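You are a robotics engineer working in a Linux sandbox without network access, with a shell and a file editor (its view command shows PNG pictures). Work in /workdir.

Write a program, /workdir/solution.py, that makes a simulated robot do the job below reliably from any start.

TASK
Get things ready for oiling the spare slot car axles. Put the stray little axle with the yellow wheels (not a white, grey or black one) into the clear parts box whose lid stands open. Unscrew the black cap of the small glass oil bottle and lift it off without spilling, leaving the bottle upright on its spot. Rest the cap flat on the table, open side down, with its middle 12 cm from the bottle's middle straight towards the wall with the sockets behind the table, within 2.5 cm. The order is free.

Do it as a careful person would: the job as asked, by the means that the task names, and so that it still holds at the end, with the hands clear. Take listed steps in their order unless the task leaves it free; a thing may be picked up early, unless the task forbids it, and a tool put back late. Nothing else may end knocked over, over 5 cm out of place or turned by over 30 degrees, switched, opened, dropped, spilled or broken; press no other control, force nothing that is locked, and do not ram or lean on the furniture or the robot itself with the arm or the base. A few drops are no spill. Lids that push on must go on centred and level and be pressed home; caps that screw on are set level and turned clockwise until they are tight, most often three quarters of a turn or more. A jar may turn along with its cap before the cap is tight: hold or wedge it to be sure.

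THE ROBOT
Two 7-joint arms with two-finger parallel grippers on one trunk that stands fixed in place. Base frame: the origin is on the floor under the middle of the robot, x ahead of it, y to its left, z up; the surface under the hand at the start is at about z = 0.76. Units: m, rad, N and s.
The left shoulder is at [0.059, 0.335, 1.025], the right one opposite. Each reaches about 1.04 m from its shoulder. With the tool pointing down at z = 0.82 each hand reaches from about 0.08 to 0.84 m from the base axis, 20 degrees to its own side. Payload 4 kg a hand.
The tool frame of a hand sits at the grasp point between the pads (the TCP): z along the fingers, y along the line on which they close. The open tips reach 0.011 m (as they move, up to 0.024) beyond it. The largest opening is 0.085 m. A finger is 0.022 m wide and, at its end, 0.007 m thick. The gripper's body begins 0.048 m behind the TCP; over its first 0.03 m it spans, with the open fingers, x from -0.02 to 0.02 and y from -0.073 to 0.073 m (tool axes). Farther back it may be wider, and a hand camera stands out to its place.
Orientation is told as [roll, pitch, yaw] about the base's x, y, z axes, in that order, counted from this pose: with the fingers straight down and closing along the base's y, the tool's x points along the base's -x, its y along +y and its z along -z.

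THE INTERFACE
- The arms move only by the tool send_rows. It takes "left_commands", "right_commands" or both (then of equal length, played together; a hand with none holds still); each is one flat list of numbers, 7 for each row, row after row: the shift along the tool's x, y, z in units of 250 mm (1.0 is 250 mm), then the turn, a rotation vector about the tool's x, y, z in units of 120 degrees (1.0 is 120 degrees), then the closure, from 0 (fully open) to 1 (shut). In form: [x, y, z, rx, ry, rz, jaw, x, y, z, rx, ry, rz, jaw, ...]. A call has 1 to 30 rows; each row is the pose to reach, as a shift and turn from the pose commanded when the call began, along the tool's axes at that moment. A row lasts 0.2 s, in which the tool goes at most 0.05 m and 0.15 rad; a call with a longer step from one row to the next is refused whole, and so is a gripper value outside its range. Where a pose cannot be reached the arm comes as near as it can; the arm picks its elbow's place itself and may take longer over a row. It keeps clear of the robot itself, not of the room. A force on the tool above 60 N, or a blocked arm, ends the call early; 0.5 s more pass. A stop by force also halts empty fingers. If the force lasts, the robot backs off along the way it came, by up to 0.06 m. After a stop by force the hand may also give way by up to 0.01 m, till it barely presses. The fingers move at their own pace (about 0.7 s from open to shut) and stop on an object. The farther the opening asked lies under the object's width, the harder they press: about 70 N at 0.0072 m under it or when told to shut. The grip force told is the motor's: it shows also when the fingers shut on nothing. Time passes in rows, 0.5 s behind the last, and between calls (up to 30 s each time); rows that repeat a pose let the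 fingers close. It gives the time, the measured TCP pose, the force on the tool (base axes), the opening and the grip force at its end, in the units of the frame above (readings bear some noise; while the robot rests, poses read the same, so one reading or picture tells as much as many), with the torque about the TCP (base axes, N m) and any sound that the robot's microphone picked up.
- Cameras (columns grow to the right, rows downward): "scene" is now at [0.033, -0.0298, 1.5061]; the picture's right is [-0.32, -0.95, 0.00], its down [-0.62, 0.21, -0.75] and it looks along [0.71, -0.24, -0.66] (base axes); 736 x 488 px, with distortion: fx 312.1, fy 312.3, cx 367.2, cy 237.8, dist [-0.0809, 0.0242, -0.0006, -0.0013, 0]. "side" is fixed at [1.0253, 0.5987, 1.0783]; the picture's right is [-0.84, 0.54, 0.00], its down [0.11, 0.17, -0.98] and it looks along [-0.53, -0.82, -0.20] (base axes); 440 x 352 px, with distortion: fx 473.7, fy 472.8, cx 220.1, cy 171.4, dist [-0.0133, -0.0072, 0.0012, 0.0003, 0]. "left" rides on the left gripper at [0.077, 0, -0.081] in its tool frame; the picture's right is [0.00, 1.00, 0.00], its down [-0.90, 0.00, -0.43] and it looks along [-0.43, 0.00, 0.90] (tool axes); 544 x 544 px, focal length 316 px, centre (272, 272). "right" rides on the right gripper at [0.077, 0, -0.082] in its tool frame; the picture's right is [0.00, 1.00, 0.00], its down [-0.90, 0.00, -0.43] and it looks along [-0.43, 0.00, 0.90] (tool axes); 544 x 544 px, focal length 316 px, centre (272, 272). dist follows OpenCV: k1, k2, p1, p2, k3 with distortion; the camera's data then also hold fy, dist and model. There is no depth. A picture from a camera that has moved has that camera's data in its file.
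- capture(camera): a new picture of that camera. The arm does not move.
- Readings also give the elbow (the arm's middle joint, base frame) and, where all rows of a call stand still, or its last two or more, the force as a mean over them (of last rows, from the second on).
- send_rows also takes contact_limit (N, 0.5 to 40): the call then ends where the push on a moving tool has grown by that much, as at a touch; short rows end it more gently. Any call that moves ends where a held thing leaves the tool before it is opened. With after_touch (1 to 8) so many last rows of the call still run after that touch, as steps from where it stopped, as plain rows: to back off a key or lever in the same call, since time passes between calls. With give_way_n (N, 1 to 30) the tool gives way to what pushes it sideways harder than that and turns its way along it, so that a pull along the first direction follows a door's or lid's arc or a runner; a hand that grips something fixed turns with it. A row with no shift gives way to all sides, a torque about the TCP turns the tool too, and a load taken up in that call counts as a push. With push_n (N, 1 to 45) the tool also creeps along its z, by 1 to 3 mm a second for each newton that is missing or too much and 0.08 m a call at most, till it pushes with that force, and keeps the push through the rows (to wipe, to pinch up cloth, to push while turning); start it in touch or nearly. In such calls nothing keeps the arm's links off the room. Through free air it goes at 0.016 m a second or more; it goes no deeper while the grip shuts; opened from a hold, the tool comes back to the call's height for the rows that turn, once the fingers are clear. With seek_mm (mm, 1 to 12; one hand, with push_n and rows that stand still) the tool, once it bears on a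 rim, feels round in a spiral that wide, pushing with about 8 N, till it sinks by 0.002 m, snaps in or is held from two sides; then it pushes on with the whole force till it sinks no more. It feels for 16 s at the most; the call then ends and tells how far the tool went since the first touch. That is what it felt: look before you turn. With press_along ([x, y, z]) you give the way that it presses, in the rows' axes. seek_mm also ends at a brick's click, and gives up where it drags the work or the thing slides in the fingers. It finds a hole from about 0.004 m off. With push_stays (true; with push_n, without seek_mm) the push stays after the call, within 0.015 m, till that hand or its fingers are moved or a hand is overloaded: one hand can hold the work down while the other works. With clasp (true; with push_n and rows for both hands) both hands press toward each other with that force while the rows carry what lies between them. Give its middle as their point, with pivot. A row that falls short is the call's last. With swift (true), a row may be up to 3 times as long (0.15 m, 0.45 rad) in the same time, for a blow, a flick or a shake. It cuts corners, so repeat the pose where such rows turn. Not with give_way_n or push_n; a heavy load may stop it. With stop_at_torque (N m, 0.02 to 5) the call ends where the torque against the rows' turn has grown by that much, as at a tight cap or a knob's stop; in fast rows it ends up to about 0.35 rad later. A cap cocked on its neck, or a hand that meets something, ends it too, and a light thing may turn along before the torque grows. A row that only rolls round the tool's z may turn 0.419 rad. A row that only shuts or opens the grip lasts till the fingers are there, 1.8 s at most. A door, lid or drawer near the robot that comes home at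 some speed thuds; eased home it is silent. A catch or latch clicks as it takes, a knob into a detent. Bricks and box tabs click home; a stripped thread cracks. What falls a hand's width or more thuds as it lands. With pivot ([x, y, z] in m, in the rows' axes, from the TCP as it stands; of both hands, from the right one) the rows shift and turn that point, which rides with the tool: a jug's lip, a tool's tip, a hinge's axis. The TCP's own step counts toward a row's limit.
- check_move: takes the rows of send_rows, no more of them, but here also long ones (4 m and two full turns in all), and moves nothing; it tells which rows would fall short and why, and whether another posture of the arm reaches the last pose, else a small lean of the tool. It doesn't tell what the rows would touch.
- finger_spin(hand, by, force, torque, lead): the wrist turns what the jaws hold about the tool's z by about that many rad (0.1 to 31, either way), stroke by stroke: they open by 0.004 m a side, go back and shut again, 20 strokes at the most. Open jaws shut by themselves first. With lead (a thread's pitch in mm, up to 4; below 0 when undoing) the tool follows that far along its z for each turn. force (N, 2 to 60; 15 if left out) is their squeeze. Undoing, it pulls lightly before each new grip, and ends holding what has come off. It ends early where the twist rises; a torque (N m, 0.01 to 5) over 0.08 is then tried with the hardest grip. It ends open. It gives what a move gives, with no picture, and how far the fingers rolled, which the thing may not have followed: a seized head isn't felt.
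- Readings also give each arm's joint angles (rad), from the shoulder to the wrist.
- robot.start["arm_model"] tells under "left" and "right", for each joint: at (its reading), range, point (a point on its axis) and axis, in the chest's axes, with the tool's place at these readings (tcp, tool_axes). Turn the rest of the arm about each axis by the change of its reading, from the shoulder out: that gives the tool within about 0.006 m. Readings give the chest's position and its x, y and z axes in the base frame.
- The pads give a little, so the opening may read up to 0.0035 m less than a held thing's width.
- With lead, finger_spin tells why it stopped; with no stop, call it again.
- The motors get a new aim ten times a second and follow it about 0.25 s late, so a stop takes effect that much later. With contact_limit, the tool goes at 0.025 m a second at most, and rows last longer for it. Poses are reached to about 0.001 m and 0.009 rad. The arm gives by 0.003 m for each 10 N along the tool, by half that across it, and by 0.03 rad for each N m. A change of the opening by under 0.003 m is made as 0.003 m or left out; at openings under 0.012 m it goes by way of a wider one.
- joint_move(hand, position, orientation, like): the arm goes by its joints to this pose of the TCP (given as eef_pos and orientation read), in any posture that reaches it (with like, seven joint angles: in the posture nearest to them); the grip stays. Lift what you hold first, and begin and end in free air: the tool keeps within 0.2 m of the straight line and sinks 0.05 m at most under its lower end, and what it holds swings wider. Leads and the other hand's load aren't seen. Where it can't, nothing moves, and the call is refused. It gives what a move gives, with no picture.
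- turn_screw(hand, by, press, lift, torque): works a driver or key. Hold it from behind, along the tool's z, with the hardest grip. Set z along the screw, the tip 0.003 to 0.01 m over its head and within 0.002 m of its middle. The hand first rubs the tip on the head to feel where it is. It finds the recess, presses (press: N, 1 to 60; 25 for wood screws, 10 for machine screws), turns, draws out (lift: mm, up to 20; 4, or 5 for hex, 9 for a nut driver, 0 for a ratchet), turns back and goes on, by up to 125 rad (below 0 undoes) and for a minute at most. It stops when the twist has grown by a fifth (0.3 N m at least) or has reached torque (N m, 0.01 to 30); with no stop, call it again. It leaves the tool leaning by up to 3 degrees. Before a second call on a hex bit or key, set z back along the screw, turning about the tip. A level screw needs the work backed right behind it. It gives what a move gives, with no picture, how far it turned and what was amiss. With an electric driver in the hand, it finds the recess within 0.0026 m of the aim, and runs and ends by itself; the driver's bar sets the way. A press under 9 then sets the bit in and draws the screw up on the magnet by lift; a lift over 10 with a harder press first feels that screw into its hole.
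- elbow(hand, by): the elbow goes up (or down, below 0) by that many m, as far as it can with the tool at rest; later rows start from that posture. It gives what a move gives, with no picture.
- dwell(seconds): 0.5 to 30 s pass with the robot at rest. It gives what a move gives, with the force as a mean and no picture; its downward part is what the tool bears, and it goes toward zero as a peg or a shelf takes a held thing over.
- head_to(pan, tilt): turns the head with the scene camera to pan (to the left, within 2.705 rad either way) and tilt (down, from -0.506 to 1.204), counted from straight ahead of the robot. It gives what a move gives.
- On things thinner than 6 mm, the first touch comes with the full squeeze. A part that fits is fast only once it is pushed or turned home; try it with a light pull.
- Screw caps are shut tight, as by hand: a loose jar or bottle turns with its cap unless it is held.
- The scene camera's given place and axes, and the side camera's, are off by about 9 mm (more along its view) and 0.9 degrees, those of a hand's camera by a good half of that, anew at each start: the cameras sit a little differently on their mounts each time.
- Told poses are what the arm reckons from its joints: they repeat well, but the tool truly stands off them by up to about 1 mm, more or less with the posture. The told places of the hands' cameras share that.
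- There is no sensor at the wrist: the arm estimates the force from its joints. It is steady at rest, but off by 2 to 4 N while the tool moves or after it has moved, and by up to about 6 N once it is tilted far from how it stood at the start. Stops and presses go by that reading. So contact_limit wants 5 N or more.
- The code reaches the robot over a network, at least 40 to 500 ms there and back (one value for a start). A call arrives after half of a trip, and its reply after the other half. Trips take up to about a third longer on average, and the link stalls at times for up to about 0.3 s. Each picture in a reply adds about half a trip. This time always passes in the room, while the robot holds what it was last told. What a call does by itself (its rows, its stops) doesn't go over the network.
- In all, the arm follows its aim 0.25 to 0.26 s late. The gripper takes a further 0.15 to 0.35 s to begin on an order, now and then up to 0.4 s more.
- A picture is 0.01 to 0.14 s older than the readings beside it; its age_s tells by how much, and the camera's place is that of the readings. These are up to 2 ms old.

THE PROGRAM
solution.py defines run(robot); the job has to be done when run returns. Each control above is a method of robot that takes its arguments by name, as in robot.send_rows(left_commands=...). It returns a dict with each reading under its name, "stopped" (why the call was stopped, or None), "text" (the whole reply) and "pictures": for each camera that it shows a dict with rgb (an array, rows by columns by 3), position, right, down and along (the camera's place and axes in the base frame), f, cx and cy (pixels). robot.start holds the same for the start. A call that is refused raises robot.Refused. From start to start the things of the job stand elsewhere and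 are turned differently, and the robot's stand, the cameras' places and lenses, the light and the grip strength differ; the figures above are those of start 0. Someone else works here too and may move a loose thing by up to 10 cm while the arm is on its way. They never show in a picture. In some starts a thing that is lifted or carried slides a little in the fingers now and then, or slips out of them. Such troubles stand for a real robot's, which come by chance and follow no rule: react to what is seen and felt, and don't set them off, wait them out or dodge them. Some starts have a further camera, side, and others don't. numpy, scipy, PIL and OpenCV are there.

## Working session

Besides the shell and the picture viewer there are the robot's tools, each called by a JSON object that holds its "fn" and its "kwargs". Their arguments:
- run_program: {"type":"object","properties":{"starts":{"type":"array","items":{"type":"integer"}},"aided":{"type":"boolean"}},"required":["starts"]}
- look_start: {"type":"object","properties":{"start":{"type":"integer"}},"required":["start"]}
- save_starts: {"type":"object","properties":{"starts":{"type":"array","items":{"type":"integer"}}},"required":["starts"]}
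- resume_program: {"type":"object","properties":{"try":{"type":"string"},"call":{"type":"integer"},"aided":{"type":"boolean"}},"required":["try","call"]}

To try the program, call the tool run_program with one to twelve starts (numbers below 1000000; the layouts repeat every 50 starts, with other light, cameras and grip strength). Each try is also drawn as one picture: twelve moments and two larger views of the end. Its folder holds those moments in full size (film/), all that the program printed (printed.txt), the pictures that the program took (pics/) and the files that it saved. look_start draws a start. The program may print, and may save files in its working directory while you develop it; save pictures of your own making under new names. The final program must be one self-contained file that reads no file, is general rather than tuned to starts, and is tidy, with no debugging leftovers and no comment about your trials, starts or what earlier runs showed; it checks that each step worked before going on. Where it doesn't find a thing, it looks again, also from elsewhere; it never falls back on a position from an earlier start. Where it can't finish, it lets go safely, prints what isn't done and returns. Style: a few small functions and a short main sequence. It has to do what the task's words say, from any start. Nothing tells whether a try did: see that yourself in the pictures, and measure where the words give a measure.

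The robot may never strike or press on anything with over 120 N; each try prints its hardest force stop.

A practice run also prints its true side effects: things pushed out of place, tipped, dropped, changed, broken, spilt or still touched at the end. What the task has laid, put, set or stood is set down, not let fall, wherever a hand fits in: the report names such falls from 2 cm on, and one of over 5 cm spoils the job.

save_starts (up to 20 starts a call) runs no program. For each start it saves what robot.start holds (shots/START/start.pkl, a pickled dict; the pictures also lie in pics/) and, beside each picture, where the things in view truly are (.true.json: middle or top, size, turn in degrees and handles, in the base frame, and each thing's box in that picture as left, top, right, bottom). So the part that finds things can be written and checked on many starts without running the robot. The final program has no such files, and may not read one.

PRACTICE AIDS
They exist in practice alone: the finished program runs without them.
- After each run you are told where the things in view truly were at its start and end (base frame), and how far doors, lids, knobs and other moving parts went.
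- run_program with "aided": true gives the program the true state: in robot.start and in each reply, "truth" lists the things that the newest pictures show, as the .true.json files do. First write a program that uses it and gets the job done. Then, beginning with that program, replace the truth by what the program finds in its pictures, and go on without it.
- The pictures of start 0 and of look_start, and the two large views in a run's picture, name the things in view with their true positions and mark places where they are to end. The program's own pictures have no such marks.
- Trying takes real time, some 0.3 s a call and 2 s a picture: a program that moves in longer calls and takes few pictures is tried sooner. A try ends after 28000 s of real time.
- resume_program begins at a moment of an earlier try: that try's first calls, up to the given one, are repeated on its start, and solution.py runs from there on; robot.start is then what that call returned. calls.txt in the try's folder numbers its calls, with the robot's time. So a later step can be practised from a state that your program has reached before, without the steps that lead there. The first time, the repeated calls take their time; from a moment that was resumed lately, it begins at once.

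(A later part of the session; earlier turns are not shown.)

View /workdir/dev/final_a.png

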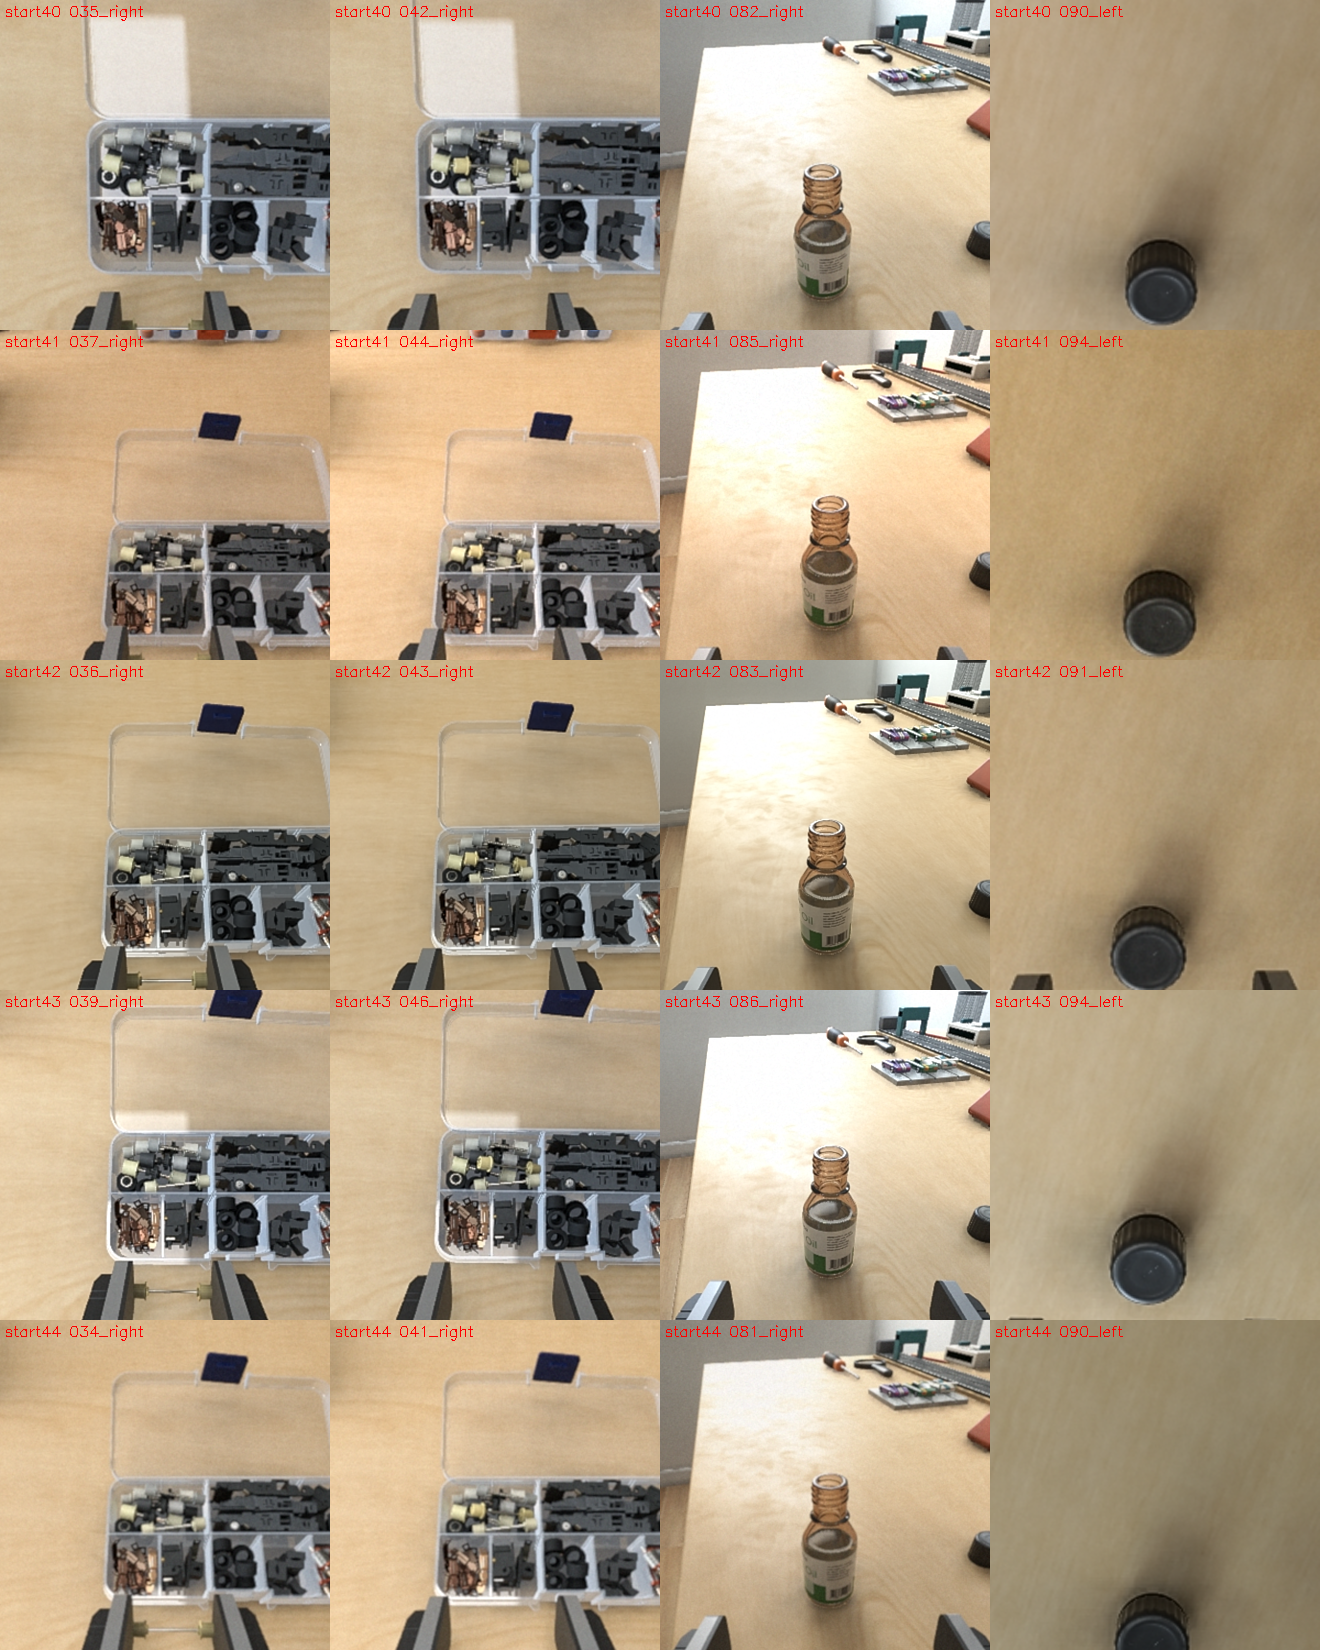

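View /workdir/dev/final_b.png

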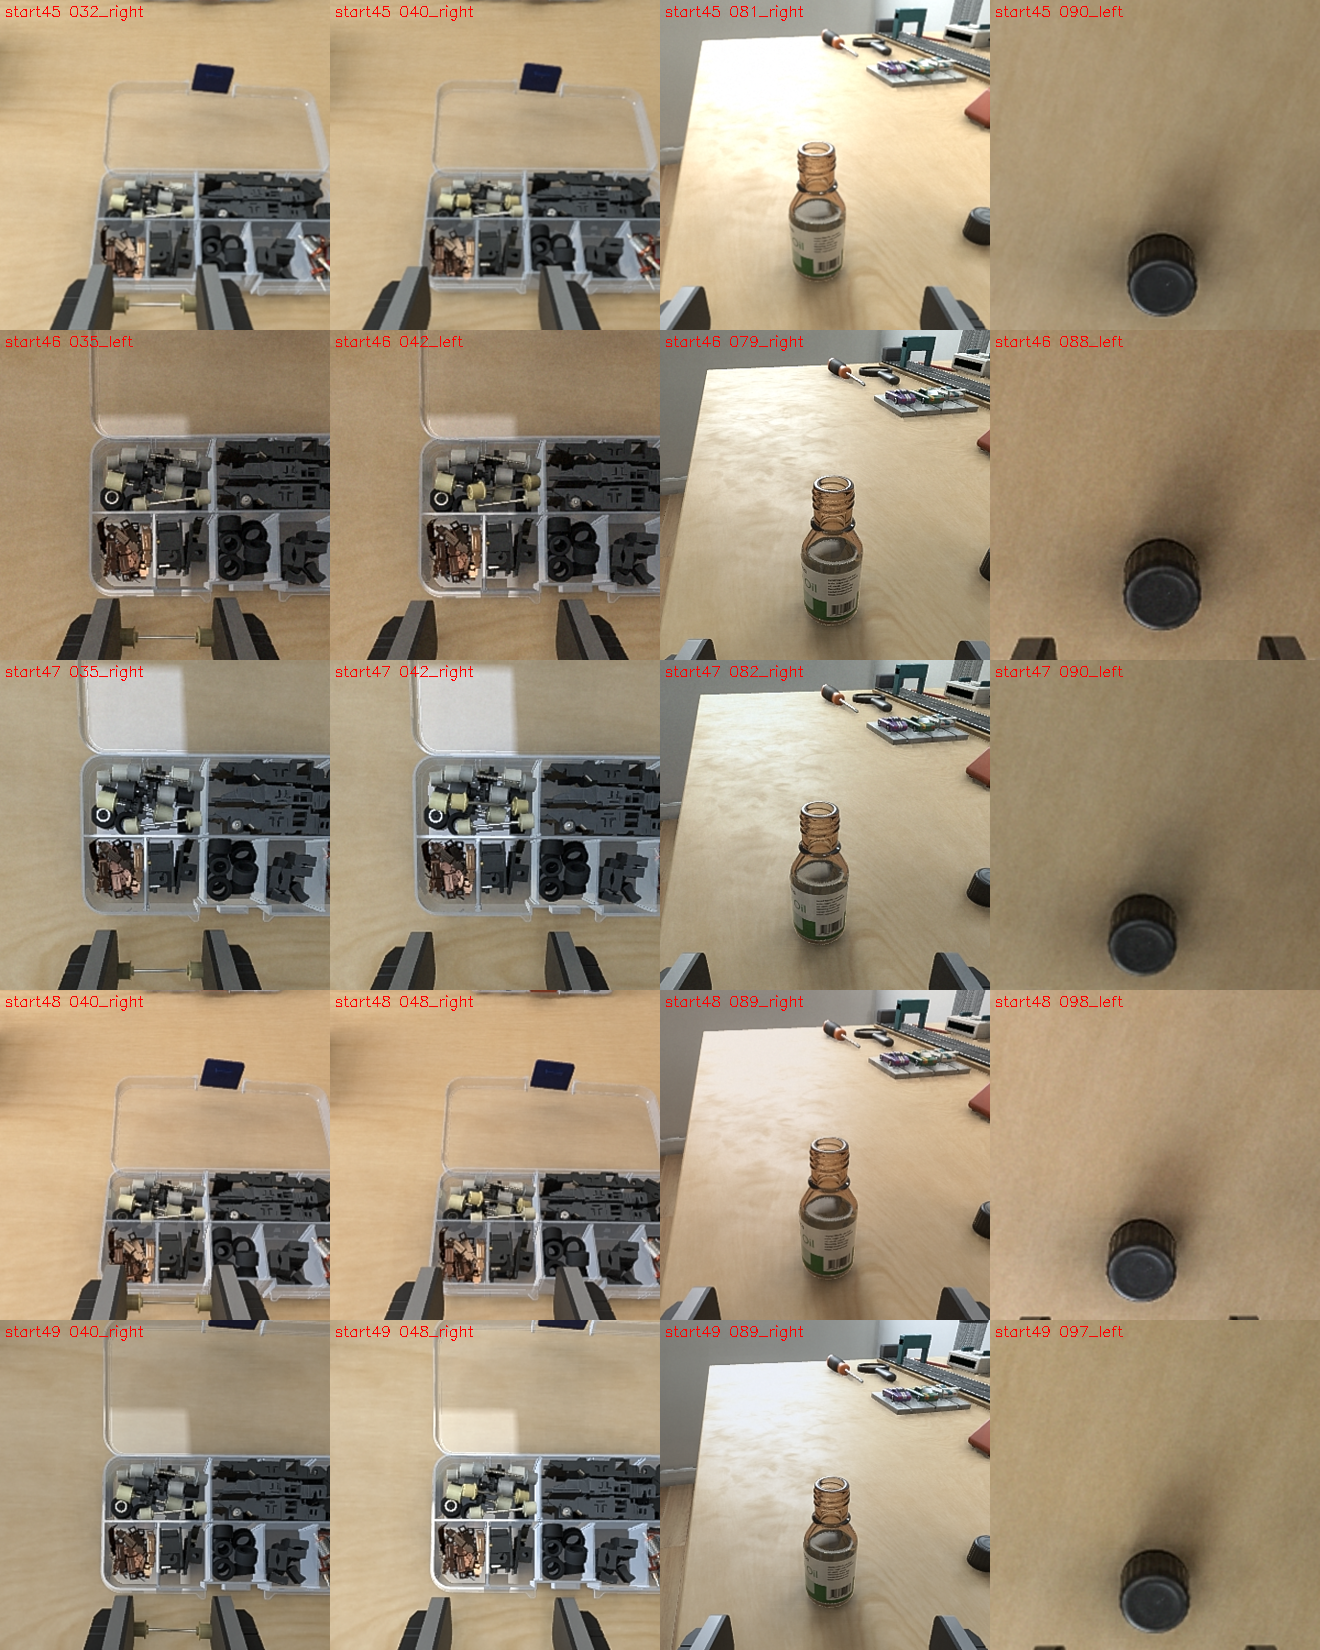

